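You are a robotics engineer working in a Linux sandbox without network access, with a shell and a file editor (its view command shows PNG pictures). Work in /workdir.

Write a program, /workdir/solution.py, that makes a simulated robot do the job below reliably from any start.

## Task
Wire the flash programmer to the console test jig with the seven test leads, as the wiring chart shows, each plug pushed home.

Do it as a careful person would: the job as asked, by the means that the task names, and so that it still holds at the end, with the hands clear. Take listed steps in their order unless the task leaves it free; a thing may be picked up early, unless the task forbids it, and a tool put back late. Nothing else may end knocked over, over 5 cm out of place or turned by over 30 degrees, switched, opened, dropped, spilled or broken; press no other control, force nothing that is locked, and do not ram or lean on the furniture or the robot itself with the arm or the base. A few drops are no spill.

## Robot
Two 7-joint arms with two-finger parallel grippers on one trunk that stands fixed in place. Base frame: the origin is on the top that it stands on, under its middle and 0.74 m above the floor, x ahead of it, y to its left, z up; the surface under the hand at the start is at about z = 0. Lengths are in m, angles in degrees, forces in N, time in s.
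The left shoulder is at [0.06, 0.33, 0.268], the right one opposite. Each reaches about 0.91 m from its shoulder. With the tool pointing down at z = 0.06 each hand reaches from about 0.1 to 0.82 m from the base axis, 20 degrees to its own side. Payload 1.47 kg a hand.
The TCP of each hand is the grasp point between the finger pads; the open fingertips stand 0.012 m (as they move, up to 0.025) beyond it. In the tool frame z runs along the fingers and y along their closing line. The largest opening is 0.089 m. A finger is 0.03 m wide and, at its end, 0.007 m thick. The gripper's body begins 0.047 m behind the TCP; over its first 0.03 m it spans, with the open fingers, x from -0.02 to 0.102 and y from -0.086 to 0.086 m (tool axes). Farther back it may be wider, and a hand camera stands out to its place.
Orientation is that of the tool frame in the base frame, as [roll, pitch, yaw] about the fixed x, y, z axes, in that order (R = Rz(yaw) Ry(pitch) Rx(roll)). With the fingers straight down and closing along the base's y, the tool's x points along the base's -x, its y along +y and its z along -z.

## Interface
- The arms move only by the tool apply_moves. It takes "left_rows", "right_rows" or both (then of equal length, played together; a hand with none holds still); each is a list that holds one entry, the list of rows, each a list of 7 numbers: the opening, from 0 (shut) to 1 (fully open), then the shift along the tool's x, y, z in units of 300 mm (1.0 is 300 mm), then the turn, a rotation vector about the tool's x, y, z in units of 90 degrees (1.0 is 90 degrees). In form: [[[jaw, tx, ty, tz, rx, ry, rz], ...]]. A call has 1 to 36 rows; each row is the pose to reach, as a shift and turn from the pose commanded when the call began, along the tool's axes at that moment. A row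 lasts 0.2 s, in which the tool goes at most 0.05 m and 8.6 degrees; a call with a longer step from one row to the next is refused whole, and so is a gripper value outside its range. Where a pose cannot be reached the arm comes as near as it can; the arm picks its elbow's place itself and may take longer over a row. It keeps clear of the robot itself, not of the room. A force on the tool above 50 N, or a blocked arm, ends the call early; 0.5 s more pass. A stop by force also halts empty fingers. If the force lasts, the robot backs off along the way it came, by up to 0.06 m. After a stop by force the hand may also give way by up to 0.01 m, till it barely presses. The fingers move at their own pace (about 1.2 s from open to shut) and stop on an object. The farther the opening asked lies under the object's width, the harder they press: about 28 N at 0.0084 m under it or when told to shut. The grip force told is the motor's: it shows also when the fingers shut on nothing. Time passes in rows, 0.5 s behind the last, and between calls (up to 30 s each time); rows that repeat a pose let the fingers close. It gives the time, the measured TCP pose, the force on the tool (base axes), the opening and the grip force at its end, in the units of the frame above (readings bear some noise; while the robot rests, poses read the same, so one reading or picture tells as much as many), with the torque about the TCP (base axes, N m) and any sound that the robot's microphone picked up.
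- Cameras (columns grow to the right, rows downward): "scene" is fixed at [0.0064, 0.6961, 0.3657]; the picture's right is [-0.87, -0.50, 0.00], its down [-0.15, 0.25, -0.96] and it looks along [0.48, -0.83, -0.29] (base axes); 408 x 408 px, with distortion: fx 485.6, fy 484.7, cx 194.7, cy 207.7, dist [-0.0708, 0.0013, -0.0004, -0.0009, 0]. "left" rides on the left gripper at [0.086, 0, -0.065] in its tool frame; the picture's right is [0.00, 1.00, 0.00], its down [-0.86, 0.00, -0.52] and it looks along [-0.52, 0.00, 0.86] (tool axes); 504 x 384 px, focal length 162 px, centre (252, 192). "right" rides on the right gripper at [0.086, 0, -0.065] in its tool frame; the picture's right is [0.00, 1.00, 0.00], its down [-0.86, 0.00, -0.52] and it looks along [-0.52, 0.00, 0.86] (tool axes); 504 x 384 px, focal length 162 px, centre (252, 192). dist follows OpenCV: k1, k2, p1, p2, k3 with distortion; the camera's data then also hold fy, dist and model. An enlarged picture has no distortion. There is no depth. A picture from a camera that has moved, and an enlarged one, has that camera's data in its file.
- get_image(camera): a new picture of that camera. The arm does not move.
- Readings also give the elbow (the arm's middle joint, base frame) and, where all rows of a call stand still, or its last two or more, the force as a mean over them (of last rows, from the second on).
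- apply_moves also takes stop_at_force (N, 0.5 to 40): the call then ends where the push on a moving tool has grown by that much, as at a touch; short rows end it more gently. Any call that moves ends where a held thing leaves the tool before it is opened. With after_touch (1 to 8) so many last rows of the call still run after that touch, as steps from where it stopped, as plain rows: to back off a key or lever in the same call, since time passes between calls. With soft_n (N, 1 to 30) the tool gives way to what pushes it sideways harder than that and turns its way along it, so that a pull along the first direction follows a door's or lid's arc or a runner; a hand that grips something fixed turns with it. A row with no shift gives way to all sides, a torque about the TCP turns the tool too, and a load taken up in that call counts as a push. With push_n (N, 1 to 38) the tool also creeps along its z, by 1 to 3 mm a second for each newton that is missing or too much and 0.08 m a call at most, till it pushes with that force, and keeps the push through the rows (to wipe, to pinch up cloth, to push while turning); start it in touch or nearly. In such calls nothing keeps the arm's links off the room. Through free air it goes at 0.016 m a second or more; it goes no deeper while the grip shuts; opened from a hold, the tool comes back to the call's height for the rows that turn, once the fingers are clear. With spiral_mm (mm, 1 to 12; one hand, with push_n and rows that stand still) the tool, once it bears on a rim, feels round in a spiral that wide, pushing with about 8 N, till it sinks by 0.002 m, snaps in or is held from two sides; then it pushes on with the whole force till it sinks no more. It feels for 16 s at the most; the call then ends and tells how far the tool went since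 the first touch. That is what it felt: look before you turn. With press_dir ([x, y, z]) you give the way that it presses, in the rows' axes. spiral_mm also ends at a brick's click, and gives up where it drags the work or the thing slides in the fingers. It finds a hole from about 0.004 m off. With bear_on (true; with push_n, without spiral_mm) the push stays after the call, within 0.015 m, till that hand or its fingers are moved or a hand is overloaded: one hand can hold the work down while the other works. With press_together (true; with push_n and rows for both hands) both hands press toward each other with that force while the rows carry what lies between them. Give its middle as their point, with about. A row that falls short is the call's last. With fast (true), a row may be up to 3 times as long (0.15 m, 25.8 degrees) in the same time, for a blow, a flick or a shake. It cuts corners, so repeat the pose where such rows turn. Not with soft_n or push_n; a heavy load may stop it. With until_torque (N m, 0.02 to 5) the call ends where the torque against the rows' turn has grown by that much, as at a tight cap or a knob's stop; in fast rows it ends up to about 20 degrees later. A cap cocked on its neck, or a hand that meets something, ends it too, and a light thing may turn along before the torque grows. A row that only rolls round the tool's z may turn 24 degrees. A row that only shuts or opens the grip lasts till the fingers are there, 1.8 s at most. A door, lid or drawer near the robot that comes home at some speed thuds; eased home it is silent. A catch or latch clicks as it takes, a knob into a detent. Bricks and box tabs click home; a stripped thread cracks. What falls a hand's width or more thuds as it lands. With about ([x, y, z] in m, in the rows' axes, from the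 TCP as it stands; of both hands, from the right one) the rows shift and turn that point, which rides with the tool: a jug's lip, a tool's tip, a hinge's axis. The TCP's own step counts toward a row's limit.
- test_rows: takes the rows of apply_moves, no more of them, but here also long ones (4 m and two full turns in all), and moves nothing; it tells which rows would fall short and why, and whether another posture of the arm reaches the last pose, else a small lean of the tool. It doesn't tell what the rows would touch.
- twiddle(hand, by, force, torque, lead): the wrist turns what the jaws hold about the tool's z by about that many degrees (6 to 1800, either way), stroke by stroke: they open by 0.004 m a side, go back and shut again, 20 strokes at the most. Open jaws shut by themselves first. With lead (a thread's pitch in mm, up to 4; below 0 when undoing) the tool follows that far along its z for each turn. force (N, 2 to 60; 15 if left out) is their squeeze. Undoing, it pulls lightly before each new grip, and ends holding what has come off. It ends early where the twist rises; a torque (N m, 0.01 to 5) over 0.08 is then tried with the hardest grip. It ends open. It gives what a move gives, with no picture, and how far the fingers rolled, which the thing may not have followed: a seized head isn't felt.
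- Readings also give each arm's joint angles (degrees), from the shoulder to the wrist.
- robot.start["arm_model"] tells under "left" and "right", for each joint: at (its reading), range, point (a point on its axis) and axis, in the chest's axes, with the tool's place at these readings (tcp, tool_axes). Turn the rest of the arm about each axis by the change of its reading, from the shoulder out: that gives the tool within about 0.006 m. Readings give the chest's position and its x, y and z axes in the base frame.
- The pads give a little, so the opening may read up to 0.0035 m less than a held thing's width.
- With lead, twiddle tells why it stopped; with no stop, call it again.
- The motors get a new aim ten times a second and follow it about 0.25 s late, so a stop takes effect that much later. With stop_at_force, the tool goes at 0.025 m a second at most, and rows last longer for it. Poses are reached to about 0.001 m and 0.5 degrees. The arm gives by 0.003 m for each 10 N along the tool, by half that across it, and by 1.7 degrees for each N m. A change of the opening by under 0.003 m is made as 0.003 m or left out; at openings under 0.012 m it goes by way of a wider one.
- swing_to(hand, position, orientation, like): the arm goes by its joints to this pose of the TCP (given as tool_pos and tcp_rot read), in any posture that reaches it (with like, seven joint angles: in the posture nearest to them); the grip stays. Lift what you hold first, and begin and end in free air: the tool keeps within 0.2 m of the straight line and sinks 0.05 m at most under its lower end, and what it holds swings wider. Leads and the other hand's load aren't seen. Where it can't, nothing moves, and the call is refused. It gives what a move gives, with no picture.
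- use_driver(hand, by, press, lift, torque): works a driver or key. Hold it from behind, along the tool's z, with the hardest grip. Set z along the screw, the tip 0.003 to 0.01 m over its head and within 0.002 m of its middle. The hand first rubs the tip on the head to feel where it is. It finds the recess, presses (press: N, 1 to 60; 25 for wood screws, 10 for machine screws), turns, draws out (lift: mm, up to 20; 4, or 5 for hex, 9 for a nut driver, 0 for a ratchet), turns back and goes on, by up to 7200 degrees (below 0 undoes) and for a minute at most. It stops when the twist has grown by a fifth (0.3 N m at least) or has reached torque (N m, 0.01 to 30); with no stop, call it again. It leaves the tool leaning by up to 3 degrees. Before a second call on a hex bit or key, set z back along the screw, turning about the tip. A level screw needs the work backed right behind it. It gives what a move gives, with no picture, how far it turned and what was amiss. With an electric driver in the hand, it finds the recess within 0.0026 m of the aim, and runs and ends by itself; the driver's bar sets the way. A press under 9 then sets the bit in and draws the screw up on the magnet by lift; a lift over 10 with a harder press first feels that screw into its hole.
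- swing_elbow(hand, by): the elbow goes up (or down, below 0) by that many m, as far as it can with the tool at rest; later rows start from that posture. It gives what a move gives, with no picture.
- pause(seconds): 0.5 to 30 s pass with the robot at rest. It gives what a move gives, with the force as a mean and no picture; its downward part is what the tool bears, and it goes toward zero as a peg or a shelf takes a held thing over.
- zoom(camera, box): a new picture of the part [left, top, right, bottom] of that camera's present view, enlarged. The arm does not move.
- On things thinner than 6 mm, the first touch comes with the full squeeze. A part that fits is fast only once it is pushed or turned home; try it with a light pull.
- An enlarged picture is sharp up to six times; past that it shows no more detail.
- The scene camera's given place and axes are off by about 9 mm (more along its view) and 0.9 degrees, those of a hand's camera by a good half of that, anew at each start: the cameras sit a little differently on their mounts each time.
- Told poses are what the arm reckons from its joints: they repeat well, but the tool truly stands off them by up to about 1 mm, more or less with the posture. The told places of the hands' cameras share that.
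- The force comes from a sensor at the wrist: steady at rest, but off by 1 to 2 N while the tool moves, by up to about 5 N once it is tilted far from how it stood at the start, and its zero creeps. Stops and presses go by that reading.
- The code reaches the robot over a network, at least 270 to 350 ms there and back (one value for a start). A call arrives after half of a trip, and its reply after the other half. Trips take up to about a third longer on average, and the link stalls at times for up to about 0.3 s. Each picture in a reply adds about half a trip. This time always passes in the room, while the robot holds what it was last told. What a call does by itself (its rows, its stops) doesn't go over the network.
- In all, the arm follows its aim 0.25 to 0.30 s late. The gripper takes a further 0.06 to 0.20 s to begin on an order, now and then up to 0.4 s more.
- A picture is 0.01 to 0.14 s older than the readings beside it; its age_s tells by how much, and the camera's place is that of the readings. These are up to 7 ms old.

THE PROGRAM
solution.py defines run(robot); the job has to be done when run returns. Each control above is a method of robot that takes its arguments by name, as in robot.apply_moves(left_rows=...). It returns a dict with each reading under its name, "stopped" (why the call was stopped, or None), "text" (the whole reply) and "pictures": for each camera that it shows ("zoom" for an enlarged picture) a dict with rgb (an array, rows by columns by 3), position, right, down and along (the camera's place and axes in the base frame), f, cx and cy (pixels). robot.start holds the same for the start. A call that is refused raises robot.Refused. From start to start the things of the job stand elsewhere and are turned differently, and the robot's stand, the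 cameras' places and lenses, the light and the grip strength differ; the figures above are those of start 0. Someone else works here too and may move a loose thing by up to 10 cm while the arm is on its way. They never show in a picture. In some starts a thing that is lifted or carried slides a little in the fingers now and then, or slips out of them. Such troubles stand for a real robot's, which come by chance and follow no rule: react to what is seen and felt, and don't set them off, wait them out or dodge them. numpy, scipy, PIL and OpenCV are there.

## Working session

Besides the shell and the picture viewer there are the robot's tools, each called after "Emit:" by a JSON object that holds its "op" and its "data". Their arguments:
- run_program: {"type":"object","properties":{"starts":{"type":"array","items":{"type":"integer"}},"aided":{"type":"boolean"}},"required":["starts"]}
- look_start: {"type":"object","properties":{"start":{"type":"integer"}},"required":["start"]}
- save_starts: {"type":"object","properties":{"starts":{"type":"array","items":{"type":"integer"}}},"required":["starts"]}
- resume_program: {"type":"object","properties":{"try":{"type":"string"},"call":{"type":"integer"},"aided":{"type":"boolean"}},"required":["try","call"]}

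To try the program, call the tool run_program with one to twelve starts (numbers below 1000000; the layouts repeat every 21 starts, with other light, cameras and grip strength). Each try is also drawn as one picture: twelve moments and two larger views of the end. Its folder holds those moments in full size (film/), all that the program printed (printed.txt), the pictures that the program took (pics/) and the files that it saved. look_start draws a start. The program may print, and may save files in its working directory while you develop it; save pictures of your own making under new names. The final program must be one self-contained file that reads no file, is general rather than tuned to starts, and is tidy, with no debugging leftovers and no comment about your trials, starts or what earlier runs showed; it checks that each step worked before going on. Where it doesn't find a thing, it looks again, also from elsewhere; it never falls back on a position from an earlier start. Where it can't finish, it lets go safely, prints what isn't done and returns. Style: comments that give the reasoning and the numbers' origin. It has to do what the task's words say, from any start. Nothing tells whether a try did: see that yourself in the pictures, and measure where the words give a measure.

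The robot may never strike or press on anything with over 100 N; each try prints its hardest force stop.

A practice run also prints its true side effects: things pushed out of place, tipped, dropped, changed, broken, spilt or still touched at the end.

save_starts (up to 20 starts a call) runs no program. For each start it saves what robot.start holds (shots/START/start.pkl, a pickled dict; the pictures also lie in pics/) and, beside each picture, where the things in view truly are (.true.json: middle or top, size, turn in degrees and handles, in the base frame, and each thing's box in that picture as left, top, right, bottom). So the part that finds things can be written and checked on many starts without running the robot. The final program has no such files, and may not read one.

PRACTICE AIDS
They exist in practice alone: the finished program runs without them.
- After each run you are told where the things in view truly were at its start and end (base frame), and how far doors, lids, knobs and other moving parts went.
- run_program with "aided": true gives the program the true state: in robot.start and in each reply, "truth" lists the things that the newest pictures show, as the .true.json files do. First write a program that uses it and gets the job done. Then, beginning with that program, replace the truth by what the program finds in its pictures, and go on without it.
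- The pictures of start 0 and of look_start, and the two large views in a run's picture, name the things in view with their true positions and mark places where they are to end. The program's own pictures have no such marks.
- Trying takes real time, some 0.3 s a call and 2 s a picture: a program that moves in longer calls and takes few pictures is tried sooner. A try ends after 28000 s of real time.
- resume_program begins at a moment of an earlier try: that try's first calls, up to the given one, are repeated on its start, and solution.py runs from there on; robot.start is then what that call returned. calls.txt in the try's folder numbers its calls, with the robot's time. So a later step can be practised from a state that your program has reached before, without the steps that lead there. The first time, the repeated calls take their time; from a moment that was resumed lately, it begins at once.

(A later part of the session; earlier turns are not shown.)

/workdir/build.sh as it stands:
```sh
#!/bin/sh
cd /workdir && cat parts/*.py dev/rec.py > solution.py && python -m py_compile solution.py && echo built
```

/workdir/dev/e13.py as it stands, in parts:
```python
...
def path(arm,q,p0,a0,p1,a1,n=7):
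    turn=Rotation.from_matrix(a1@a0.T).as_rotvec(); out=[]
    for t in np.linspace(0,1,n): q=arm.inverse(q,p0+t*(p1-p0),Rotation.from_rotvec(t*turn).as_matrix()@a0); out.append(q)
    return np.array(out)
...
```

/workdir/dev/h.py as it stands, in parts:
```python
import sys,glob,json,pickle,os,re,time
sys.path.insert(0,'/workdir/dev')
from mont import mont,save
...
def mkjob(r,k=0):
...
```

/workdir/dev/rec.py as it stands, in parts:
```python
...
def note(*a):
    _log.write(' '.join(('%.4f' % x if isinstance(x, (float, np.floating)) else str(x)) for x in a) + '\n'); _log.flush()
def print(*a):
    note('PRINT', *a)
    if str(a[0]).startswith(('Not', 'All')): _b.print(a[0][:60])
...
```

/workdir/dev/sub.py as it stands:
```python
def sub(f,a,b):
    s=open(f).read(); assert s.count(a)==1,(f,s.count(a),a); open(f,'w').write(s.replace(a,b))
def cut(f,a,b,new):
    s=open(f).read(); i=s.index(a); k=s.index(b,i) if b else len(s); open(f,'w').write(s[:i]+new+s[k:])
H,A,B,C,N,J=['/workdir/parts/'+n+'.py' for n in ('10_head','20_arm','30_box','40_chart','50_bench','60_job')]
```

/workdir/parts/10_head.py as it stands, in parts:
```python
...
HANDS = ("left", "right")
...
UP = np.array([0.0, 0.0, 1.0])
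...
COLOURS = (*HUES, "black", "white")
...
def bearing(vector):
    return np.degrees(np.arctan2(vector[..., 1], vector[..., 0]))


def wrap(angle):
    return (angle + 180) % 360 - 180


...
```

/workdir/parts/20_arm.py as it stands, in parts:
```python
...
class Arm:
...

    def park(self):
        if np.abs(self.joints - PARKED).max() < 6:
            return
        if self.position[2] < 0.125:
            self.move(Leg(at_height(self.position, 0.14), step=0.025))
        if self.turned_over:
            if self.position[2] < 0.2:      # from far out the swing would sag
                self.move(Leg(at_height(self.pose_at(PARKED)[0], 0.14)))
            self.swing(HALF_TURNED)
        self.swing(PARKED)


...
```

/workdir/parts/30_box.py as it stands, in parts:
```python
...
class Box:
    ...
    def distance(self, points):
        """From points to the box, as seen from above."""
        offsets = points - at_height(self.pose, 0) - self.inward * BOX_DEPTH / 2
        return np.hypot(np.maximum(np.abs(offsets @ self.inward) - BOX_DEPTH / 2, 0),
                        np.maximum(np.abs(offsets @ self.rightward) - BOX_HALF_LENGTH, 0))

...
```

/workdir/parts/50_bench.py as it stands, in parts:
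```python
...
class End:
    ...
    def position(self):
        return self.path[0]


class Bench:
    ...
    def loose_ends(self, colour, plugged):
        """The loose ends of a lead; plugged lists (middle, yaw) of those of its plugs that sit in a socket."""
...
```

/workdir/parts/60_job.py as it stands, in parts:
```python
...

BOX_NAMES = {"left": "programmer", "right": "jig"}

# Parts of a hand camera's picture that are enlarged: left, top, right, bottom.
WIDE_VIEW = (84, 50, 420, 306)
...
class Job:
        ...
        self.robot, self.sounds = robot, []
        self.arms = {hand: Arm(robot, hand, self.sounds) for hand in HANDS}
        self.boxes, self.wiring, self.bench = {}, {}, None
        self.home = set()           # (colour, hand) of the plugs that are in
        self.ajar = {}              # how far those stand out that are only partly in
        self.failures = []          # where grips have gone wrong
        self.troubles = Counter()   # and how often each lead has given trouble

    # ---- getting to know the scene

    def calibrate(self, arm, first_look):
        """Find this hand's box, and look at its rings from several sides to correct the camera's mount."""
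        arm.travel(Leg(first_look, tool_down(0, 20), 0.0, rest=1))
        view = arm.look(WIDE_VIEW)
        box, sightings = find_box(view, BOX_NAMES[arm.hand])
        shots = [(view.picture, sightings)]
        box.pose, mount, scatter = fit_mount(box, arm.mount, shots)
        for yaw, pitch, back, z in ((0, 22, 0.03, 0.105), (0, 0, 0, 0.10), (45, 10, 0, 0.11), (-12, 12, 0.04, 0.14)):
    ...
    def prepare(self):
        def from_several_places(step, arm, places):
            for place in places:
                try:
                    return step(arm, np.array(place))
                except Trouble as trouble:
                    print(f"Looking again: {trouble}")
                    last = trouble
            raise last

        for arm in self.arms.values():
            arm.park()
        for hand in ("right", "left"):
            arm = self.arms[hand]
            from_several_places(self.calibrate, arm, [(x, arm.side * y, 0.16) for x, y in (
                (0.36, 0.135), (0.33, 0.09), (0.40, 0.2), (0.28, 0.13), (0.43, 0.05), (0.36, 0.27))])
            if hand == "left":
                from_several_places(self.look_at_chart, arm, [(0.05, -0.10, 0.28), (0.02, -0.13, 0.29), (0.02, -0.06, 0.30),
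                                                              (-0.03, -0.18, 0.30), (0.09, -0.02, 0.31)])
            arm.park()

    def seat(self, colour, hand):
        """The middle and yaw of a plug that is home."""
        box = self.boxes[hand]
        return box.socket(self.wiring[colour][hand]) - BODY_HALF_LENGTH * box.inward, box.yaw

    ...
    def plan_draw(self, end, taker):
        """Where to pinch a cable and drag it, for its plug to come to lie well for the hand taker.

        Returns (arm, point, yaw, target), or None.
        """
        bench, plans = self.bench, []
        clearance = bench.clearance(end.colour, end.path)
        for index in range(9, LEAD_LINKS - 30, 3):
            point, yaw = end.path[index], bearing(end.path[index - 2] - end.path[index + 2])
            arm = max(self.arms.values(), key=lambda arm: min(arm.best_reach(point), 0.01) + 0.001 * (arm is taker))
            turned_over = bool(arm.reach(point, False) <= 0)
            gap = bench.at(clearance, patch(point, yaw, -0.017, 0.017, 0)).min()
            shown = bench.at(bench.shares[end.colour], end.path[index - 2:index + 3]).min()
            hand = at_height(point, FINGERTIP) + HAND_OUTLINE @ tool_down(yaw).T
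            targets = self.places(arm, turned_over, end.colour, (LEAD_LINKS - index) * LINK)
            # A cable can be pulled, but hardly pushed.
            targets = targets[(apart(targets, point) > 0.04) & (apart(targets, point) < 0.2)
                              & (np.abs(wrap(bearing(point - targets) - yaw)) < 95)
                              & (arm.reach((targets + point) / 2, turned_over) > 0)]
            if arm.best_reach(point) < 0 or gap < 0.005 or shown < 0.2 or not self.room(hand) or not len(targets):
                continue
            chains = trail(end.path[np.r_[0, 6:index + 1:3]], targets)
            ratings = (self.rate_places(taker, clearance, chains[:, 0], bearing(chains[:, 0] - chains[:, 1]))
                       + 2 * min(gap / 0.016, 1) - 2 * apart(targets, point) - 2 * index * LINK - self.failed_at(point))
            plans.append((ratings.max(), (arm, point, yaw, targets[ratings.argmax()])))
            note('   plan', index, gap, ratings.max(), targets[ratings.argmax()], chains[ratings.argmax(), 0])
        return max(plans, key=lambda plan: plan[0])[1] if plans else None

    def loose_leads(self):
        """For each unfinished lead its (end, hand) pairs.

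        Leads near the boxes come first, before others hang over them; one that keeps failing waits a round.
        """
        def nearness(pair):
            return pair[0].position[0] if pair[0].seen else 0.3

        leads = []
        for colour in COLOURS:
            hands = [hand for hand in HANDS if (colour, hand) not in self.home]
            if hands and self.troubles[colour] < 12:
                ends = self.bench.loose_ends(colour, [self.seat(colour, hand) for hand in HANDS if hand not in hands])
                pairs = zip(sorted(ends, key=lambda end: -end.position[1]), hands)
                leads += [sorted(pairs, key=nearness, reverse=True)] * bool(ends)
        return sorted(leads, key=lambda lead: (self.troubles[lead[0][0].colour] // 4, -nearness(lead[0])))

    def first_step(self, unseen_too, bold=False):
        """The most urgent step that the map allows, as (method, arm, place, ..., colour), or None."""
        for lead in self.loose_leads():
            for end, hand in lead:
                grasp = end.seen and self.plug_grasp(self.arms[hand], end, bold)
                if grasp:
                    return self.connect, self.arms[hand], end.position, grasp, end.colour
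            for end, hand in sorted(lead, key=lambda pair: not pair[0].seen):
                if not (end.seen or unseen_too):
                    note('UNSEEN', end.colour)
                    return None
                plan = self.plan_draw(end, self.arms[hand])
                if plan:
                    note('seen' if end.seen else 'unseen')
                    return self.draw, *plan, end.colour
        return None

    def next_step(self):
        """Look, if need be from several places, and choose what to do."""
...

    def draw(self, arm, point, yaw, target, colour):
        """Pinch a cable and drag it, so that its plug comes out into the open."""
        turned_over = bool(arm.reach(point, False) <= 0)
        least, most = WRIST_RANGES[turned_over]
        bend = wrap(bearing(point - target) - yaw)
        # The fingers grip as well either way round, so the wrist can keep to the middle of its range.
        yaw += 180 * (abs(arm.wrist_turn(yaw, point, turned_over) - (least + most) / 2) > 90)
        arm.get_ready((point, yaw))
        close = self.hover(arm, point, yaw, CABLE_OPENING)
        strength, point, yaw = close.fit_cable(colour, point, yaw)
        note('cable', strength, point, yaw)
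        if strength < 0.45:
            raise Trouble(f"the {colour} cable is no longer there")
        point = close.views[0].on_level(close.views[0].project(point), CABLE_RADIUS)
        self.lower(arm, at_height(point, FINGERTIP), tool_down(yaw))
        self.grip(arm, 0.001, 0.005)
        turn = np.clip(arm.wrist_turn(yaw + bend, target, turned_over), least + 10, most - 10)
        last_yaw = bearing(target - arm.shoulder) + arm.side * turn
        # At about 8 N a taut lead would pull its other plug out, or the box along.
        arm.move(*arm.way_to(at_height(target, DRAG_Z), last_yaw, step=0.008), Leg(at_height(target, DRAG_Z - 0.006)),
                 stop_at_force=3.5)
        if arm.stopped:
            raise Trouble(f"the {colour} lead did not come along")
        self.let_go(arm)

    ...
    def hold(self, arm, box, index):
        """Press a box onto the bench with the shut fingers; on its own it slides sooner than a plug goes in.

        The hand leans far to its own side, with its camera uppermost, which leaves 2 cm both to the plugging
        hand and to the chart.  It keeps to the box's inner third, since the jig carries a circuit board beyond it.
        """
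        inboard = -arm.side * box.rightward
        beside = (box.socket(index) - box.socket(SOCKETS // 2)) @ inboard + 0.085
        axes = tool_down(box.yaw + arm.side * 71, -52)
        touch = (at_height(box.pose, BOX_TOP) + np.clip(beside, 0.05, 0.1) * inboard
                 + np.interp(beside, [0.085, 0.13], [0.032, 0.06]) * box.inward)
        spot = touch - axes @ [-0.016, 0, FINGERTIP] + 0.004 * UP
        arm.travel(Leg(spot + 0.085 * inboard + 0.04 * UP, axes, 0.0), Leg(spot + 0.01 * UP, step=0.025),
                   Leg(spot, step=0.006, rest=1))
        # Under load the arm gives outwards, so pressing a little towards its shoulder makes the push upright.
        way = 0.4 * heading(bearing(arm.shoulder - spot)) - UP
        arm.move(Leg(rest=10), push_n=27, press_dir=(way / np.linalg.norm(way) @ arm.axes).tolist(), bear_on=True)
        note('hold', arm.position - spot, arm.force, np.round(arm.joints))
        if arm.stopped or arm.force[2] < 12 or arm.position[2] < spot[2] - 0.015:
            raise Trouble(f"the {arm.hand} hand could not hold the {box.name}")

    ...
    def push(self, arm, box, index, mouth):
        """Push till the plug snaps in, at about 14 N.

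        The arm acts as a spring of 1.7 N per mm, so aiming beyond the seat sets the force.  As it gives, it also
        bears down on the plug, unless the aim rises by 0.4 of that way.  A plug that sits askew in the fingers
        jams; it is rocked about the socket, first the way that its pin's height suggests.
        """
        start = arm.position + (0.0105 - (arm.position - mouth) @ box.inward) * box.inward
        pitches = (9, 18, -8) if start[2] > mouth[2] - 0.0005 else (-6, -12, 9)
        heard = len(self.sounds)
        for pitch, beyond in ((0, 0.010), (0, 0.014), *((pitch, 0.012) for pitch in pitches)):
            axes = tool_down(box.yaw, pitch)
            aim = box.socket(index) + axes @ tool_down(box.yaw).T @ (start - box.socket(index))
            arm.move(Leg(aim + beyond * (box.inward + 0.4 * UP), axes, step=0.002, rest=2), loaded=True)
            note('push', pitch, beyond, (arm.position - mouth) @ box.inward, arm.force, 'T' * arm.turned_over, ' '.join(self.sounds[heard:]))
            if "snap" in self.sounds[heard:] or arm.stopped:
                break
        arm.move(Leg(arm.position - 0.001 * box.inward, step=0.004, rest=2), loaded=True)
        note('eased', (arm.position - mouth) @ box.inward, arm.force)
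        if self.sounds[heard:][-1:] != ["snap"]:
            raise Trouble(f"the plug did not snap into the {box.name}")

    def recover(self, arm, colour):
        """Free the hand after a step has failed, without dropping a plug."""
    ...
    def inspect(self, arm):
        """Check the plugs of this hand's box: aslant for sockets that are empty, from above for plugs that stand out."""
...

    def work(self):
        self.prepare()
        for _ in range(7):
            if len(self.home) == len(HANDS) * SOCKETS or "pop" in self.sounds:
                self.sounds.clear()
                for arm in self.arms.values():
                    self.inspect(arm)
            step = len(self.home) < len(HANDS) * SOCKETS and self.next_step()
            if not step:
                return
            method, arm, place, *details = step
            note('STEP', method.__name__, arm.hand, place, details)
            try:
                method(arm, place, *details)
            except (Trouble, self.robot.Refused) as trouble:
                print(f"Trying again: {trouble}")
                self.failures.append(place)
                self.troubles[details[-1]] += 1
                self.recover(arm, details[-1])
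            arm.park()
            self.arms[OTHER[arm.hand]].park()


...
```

View /workdir/view/sv.png

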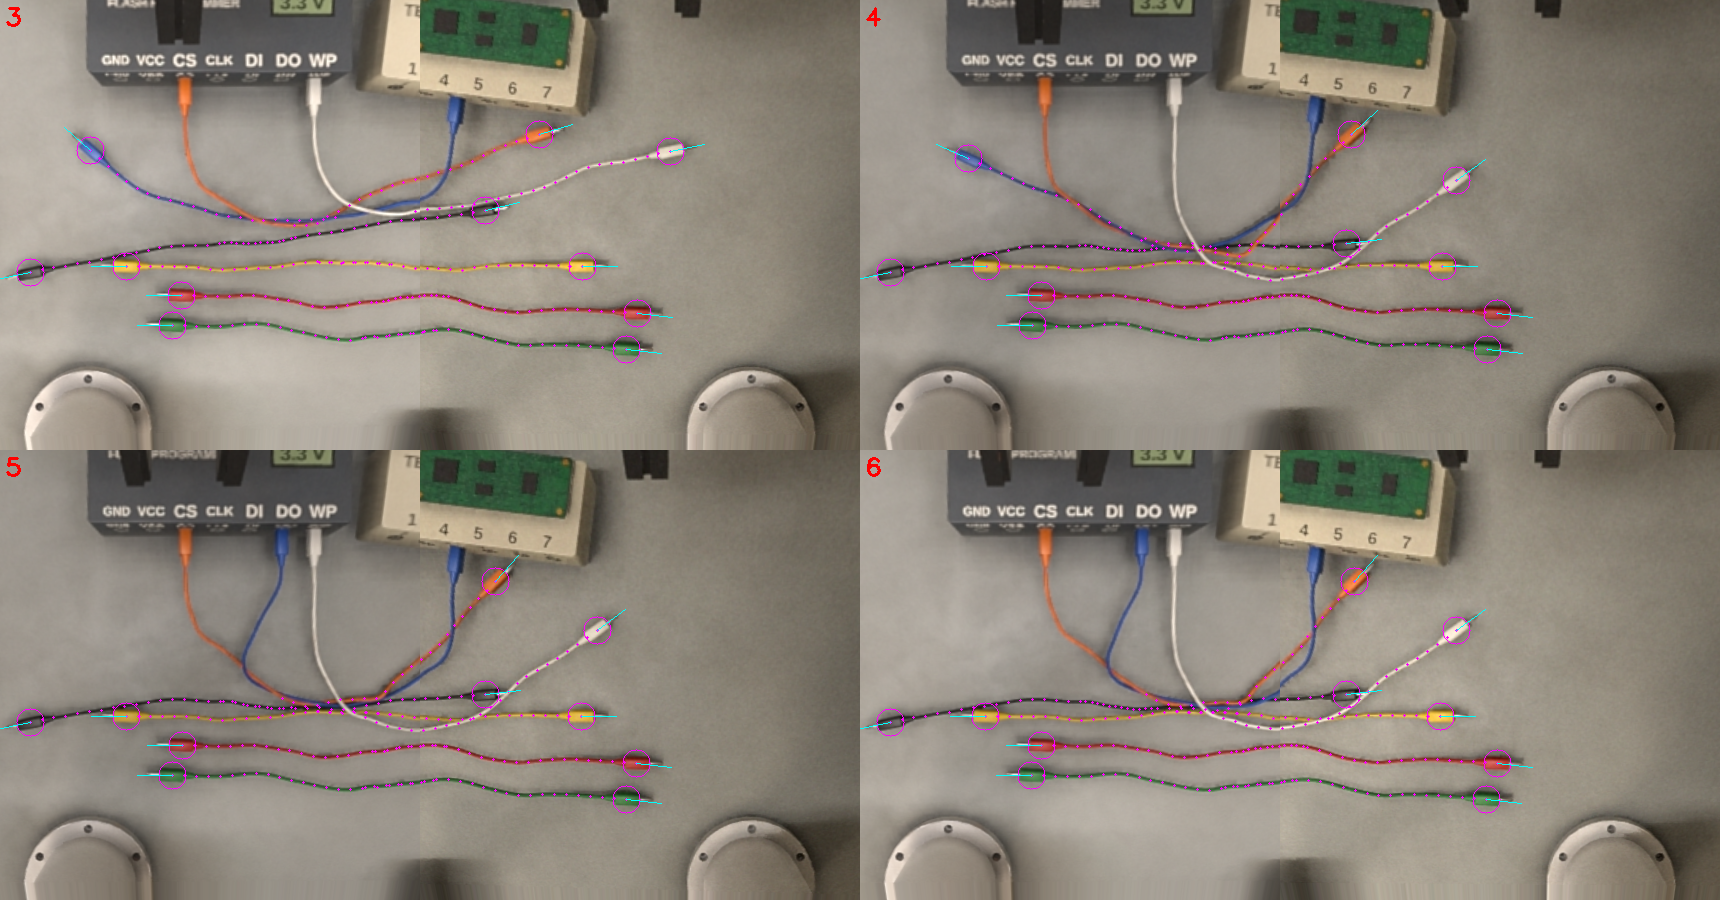

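```bash
cd /workdir && for r in runs/017*; do echo $r; grep "^push\|^entry\|^STEP conn\|^follow" $r/log.txt | python -c "
import sys,re
for l in sys.stdin:
    w=l.split()
    if w[0]=='STEP': print('\n',w[2][0],end=' ')
    elif w[0]=='follow':
        n=[float(x) for x in re.findall(r'-?\d+\.\d*',l)]
        if abs(n[1])>0.0015 or abs(n[2])>0.0015 or abs(n[3])>0.7: print('MV',w[1][0],n[1:],end=' ')
    else: print(re.sub(r' +',' ',l.strip()).replace('0.00','.00').replace('0.01','.01'),end=' | ')
"; done
```

```text
runs/017_start2

 r entry 4 .0010 .0075 -.0002 .0003 [-4.29 0.61 1.98] | push 0 .0100 .0140 [-11.17 1.12 0.4 ] snap | MV j [-0.0011, -0.0, -1.5] 
 l entry 5 .0010 .0067 .0006 .0002 [-3.71 1.08 0.88] | push 0 .0100 .0140 [-11.13 1.76 -0.46] snap | MV j [0.0009, -0.0002, 1.0] 
 l entry 2 .0010 .0051 .0001 .0001 [-5.53 -1.33 0.12] | push 0 .0100 .0149 [-9.43 -0.65 -1.66] snap | 
 r entry 3 .0010 .0055 -.0002 -.0004 [-5.96 0.52 1.36] | push 0 .0100 .0150 [-10.97 -0.19 -1.2 ] snap | 
 r entry 2 .0010 .0059 -.0002 -.0001 [-6.01 0.31 1.44] | push 0 .0100 .0153 [-9.14 1.3 -1.88] snap | MV j [-0.001, -0.0001, -1.5] 
 l entry 0 .0010 .0054 .0000 .0006 [-6.5 0.57 0.6 ] | push 0 .0100 .0147 [-8.8 -0.76 -4.39] snap | MV j [0.0009, 0.0001, 1.0] 
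 r entry 5 .0010 .0053 -.0004 .0001 [-5.96 -0.83 2.33] | push 0 .0100 .0149 [-9.78 -1.26 -2.99] snap | runs/017_start3

 l entry 2 .0010 .0048 .0000 -.0001 [-6.06 -2.23 0.43] | push 0 .0100 .0146 [-9.21 -3.26 -4.11] snap | 
 r entry 4 .0010 .0058 -.0002 .0001 [-5.82 -0.05 3.11] | push 0 .0100 .0156 [-8.19 2.89 -2.57] snap | 
 r entry 1 .0010 .0075 .0001 .0007 [-2.59 -0.09 0.98] | push 0 .0100 .0145 [-9.07 3.33 -4.8 ] snap | 
 l entry 5 .0010 .0070 .0004 .0006 [-3.18 -0.87 -0.53] | push 0 .0100 .0142 [-9.02 -1.02 -3.12] snap | 
 r entry 6 .0010 .0053 -.0001 .0008 [-6.32 0.51 -1.11] | push 0 .0100 .0149 [-9.11 -1.11 -9.08] T | push 0 .0140 .0194 [ -8.91 -3. -11.42] T | push 9 .0120 .0157 [-4.15 -2.74 -8.94] T | push 18 .0120 .0127 [-6.2 -3.01 -0.85] T | push -8 .0120 0.0232 [-4.6 -3.08 -9.34] T | MV j [0.0055, -0.0026, 3.0] 
 r entry 6 .0010 .0055 .0002 .0000 [-5.62 1.85 -2.03] | push 0 .0100 .0136 [-10.14 3.26 -3.86] | push 0 .0140 .0175 [-8.6 2.01 -7.72] | push 9 .0120 .0158 [-3.39 0.28 -7.52] snap | runs/017_start8

 l entry 2 .0010 .0072 .0004 .0006 [-2.56 0.06 -0.51] | push 0 .0100 .0149 [-8.36 -1.56 -3.94] snap | 
 l entry 6 .0010 .0074 .0002 .0007 [-4.31 0.2 -0.29] | push 0 .0100 .0147 [-10.42 -0.8 -4.28] snap | 
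 r entry 3 .0010 .0049 .0002 -.0004 [-6.66 0.36 -1.54] | push 0 .0100 .0143 [-11.04 0.64 -5.24] snap | 
 l entry 5 .0010 .0057 -.0000 .0005 [-5.21 -0.13 0.27] | push 0 .0100 .0118 [-14.51 -.01 -0.16] | push 0 .0140 .0157 [-14.03 -0.56 -2.42] snap | runs/017_start9

 r entry 4 .0010 .0074 .0005 -.0002 [-3.42 -0.75 -0.88] | push 0 .0100 .0145 [-10.82 1.05 -0.97] snap | 
 l entry 6 .0010 .0073 -.0002 .0007 [-4.06 -0.39 -0.74] | push 0 .0100 .0141 [-10.14 -0.85 -2.56] snap | 
 l entry 2 .0010 .0070 .0001 .0008 [-3.45 -0.11 -0.84] | push 0 .0100 .0086 [-22.02 -0.3 3.26] | push 0 .0140 .0121 [-20.93 -0.25 -0.35] | push 9 .0120 .0140 [-6.53 -1.2 -6.55] snap | MV p [0.0033, 0.0018, -2.0] 
 l entry 5 .0010 .0076 -.0000 .0000 [-3.34 0.31 -1.63] | push 0 .0100 .0127 [-13.88 1.73 -1.49] | push 0 .0140 .0138 [-19.17 2.29 -0.46] | push 9 .0120 .0119 [-13.43 0.6 -0.89] snap | MV p [0.002, 0.0006, -0.5] 
 l entry 0 .0010 .0057 .0004 -.0009 [-5.07 -1.26 -1.57] | push 0 .0100 .0116 [-14.46 -1.12 -0.43] | push 0 .0140 .0161 [-12.73 -0.12 -2.45] snap | 
```

```bash
cd /workdir && python - <<'EOF'
import sys; sys.path.insert(0,'/workdir/dev')
from sub import *
sub(J,"push_n=27","push_n=33")
sub(J,"""        The arm acts as a spring of 1.7 N per mm, so aiming beyond the seat sets the force.  As it gives, it also
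        bears down on the plug, unless the aim rises by 0.4 of that way.  A plug that sits askew in the fingers
        jams; it is rocked about the socket, first the way that its pin's height suggests.
""","""        The arm acts as a spring of 1.7 N per mm, so aiming beyond the seat sets the force.  The aim's height is
        trimmed, at 3 N per mm, to bear lightly down: lifting would let the box slide.  A plug that sits askew in
        the fingers jams; it is rocked about the socket, first the way that its pin's height suggests.
""")
sub(J,"""        heard = len(self.sounds)
        for pitch""","""        heard = len(self.sounds)
        rise = 0.0 if arm.turned_over else 0.0028       # with the wrist plain, the hand sinks as the arm gives
        for pitch""")
sub(J,"aim + beyond * (box.inward + 0.4 * UP), axes, step=0.002, rest=2), loaded=True)\n","aim + beyond * box.inward + rise * UP, axes, step=0.002, rest=2), loaded=True)\n            rise += np.clip((arm.force[2] - 1) / 3000, -0.003, 0.003)\n")
sub(J,"Returns (arm, point, yaw, target), or None.","Returns (arm, point, the cable's yaw there, target, by how much the cable turns on the way), or None.")
sub(J,"""            plans.append((ratings.max(), (arm, point, yaw, targets[ratings.argmax()])))
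""","""            plug, target = chains[ratings.argmax(), [0, -1]]
            plans.append((ratings.max(), (arm, point, yaw, target, wrap(bearing(plug - target) - yaw))))
""")
sub(J,"def draw(self, arm, point, yaw, target, colour):","def draw(self, arm, point, yaw, target, bend, colour):")
sub(J,"        bend = wrap(bearing(point - target) - yaw)\n","")
cut(J,"    def loose_leads(self):","    def first_step",'''    def loose_leads(self):
        """For each unfinished lead its (end, hand) pairs.

        Leads near the boxes come first, before others hang over them, and first of all, on its own, an end
        that lies close against a box.  A lead that keeps failing waits a round.
        """
        def cramped(end):
            return end.seen * max(0.04 - min(box.distance(end.position) for box in self.boxes.values()), 0)

        def urgency(pair):
            end = pair[0]
            return -(self.troubles[end.colour] // 4), end.position[0] if end.seen else 0.3

        leads = []
        for colour in COLOURS:
            hands = [hand for hand in HANDS if (colour, hand) not in self.home]
            if hands and self.troubles[colour] < 12:
                ends = self.bench.loose_ends(colour, [self.seat(colour, hand) for hand in HANDS if hand not in hands])
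                pairs = zip(sorted(ends, key=lambda end: -end.position[1]), hands)
                leads += [sorted(pairs, key=urgency, reverse=True)] * bool(ends)
        first = [[(end, hand)] for lead in leads for end, hand in lead if cramped(end) and self.troubles[end.colour] < 4]
        return sorted(first, key=lambda lead: -cramped(lead[0][0])) + sorted(leads, key=lambda lead: urgency(lead[0]), reverse=True)

''')
cut(J,"    def work(self):",None,'''    def missing(self):
        return [(colour, hand) for colour in COLOURS for hand in HANDS if (colour, hand) not in self.home]

    def advance(self):
        """Do one step, from parked hands; False once there is nothing more that can be done."""
        if not self.missing() or "pop" in self.sounds:
            for arm in self.arms.values():
                self.inspect(arm)
            self.sounds.clear()
        step = self.missing() and self.next_step()
        if step:
            method, arm, place, *details, colour = step
            note('STEP', method.__name__, arm.hand, place, [*details, colour])
            try:
                method(arm, place, *details, colour)
            except (Trouble, self.robot.Refused) as trouble:
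                print(f"Trying again: {trouble}")
                self.failures.append(place)
                self.troubles[colour] += 1
                self.recover(arm, colour)
        return bool(step)

    def work(self):
        self.prepare()
        for _ in range(MOST_STEPS):
            try:
                self.park()
                if not self.advance():
                    return
            except (Trouble, self.robot.Refused) as trouble:
                print(f"Beginning anew: {trouble}")


def run(robot):
    job = Job(robot)
    for part in (job.work, job.park):
        try:
            part()
        except (Trouble, robot.Refused) as trouble:
            print(f"Stopped: {trouble}")
    missing = ", ".join(f"{colour} in the {BOX_NAMES[hand]}" for colour, hand in job.missing())
    print(f"Not done: {missing}" if missing else "All fourteen plugs are home.")
''')
sub(J,"""        for arm in self.arms.values():
            arm.park()
        for hand in ("right", "left"):""","""        self.park()
        for hand in ("right", "left"):""")
sub(J,"""    # ---- getting to know the scene
""","""    def park(self):
        for arm in self.arms.values():
            arm.park()

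    # ---- getting to know the scene
""")
sub(J,"""BOX_NAMES = {"left": "programmer", "right": "jig"}
""","""BOX_NAMES = {"left": "programmer", "right": "jig"}
MOST_STEPS = 36             # fourteen plugs, with ample room for drawing them out and for second attempts
""")
EOF
./build.sh; cat > dev/e1.py <<'EOF'
from dev.h import *
for r,k in (('017_start8',0),('017_start3',0),('017_start9',0),('017_start8',3)):
    j=mkjob(r,k); s=j.first_step(False); print(r,s[0].__name__,s[1].hand,s[2:])
EOF
python -m dev.e1
```

```text
built
017_start8 connect left (array([0.3782, 0.1961, 0.0055]), Grasp(middle=array([0.3782, 0.1961, 0.0055]), yaw=np.float64(78.0), roll=-10, depth=0.0236), 'white')
017_start3 draw right (array([ 0.3481, -0.0303,  0.0055]), np.float64(-81.0000000000001), array([0.19  , 0.07  , 0.0055]), np.float64(33.55875537279286), 'orange')
017_start9 draw left (array([0.4092, 0.0715, 0.0055]), np.float64(82.49897121121656), array([0.22  , 0.01  , 0.0055]), np.float64(-54.1939065111569), 'blue')
017_start8 draw right (array([0.3083, 0.0166, 0.0055]), np.float64(-76.50102878878349), array([0.25  , 0.03  , 0.0055]), np.float64(27.126628195981795), 'orange')
```

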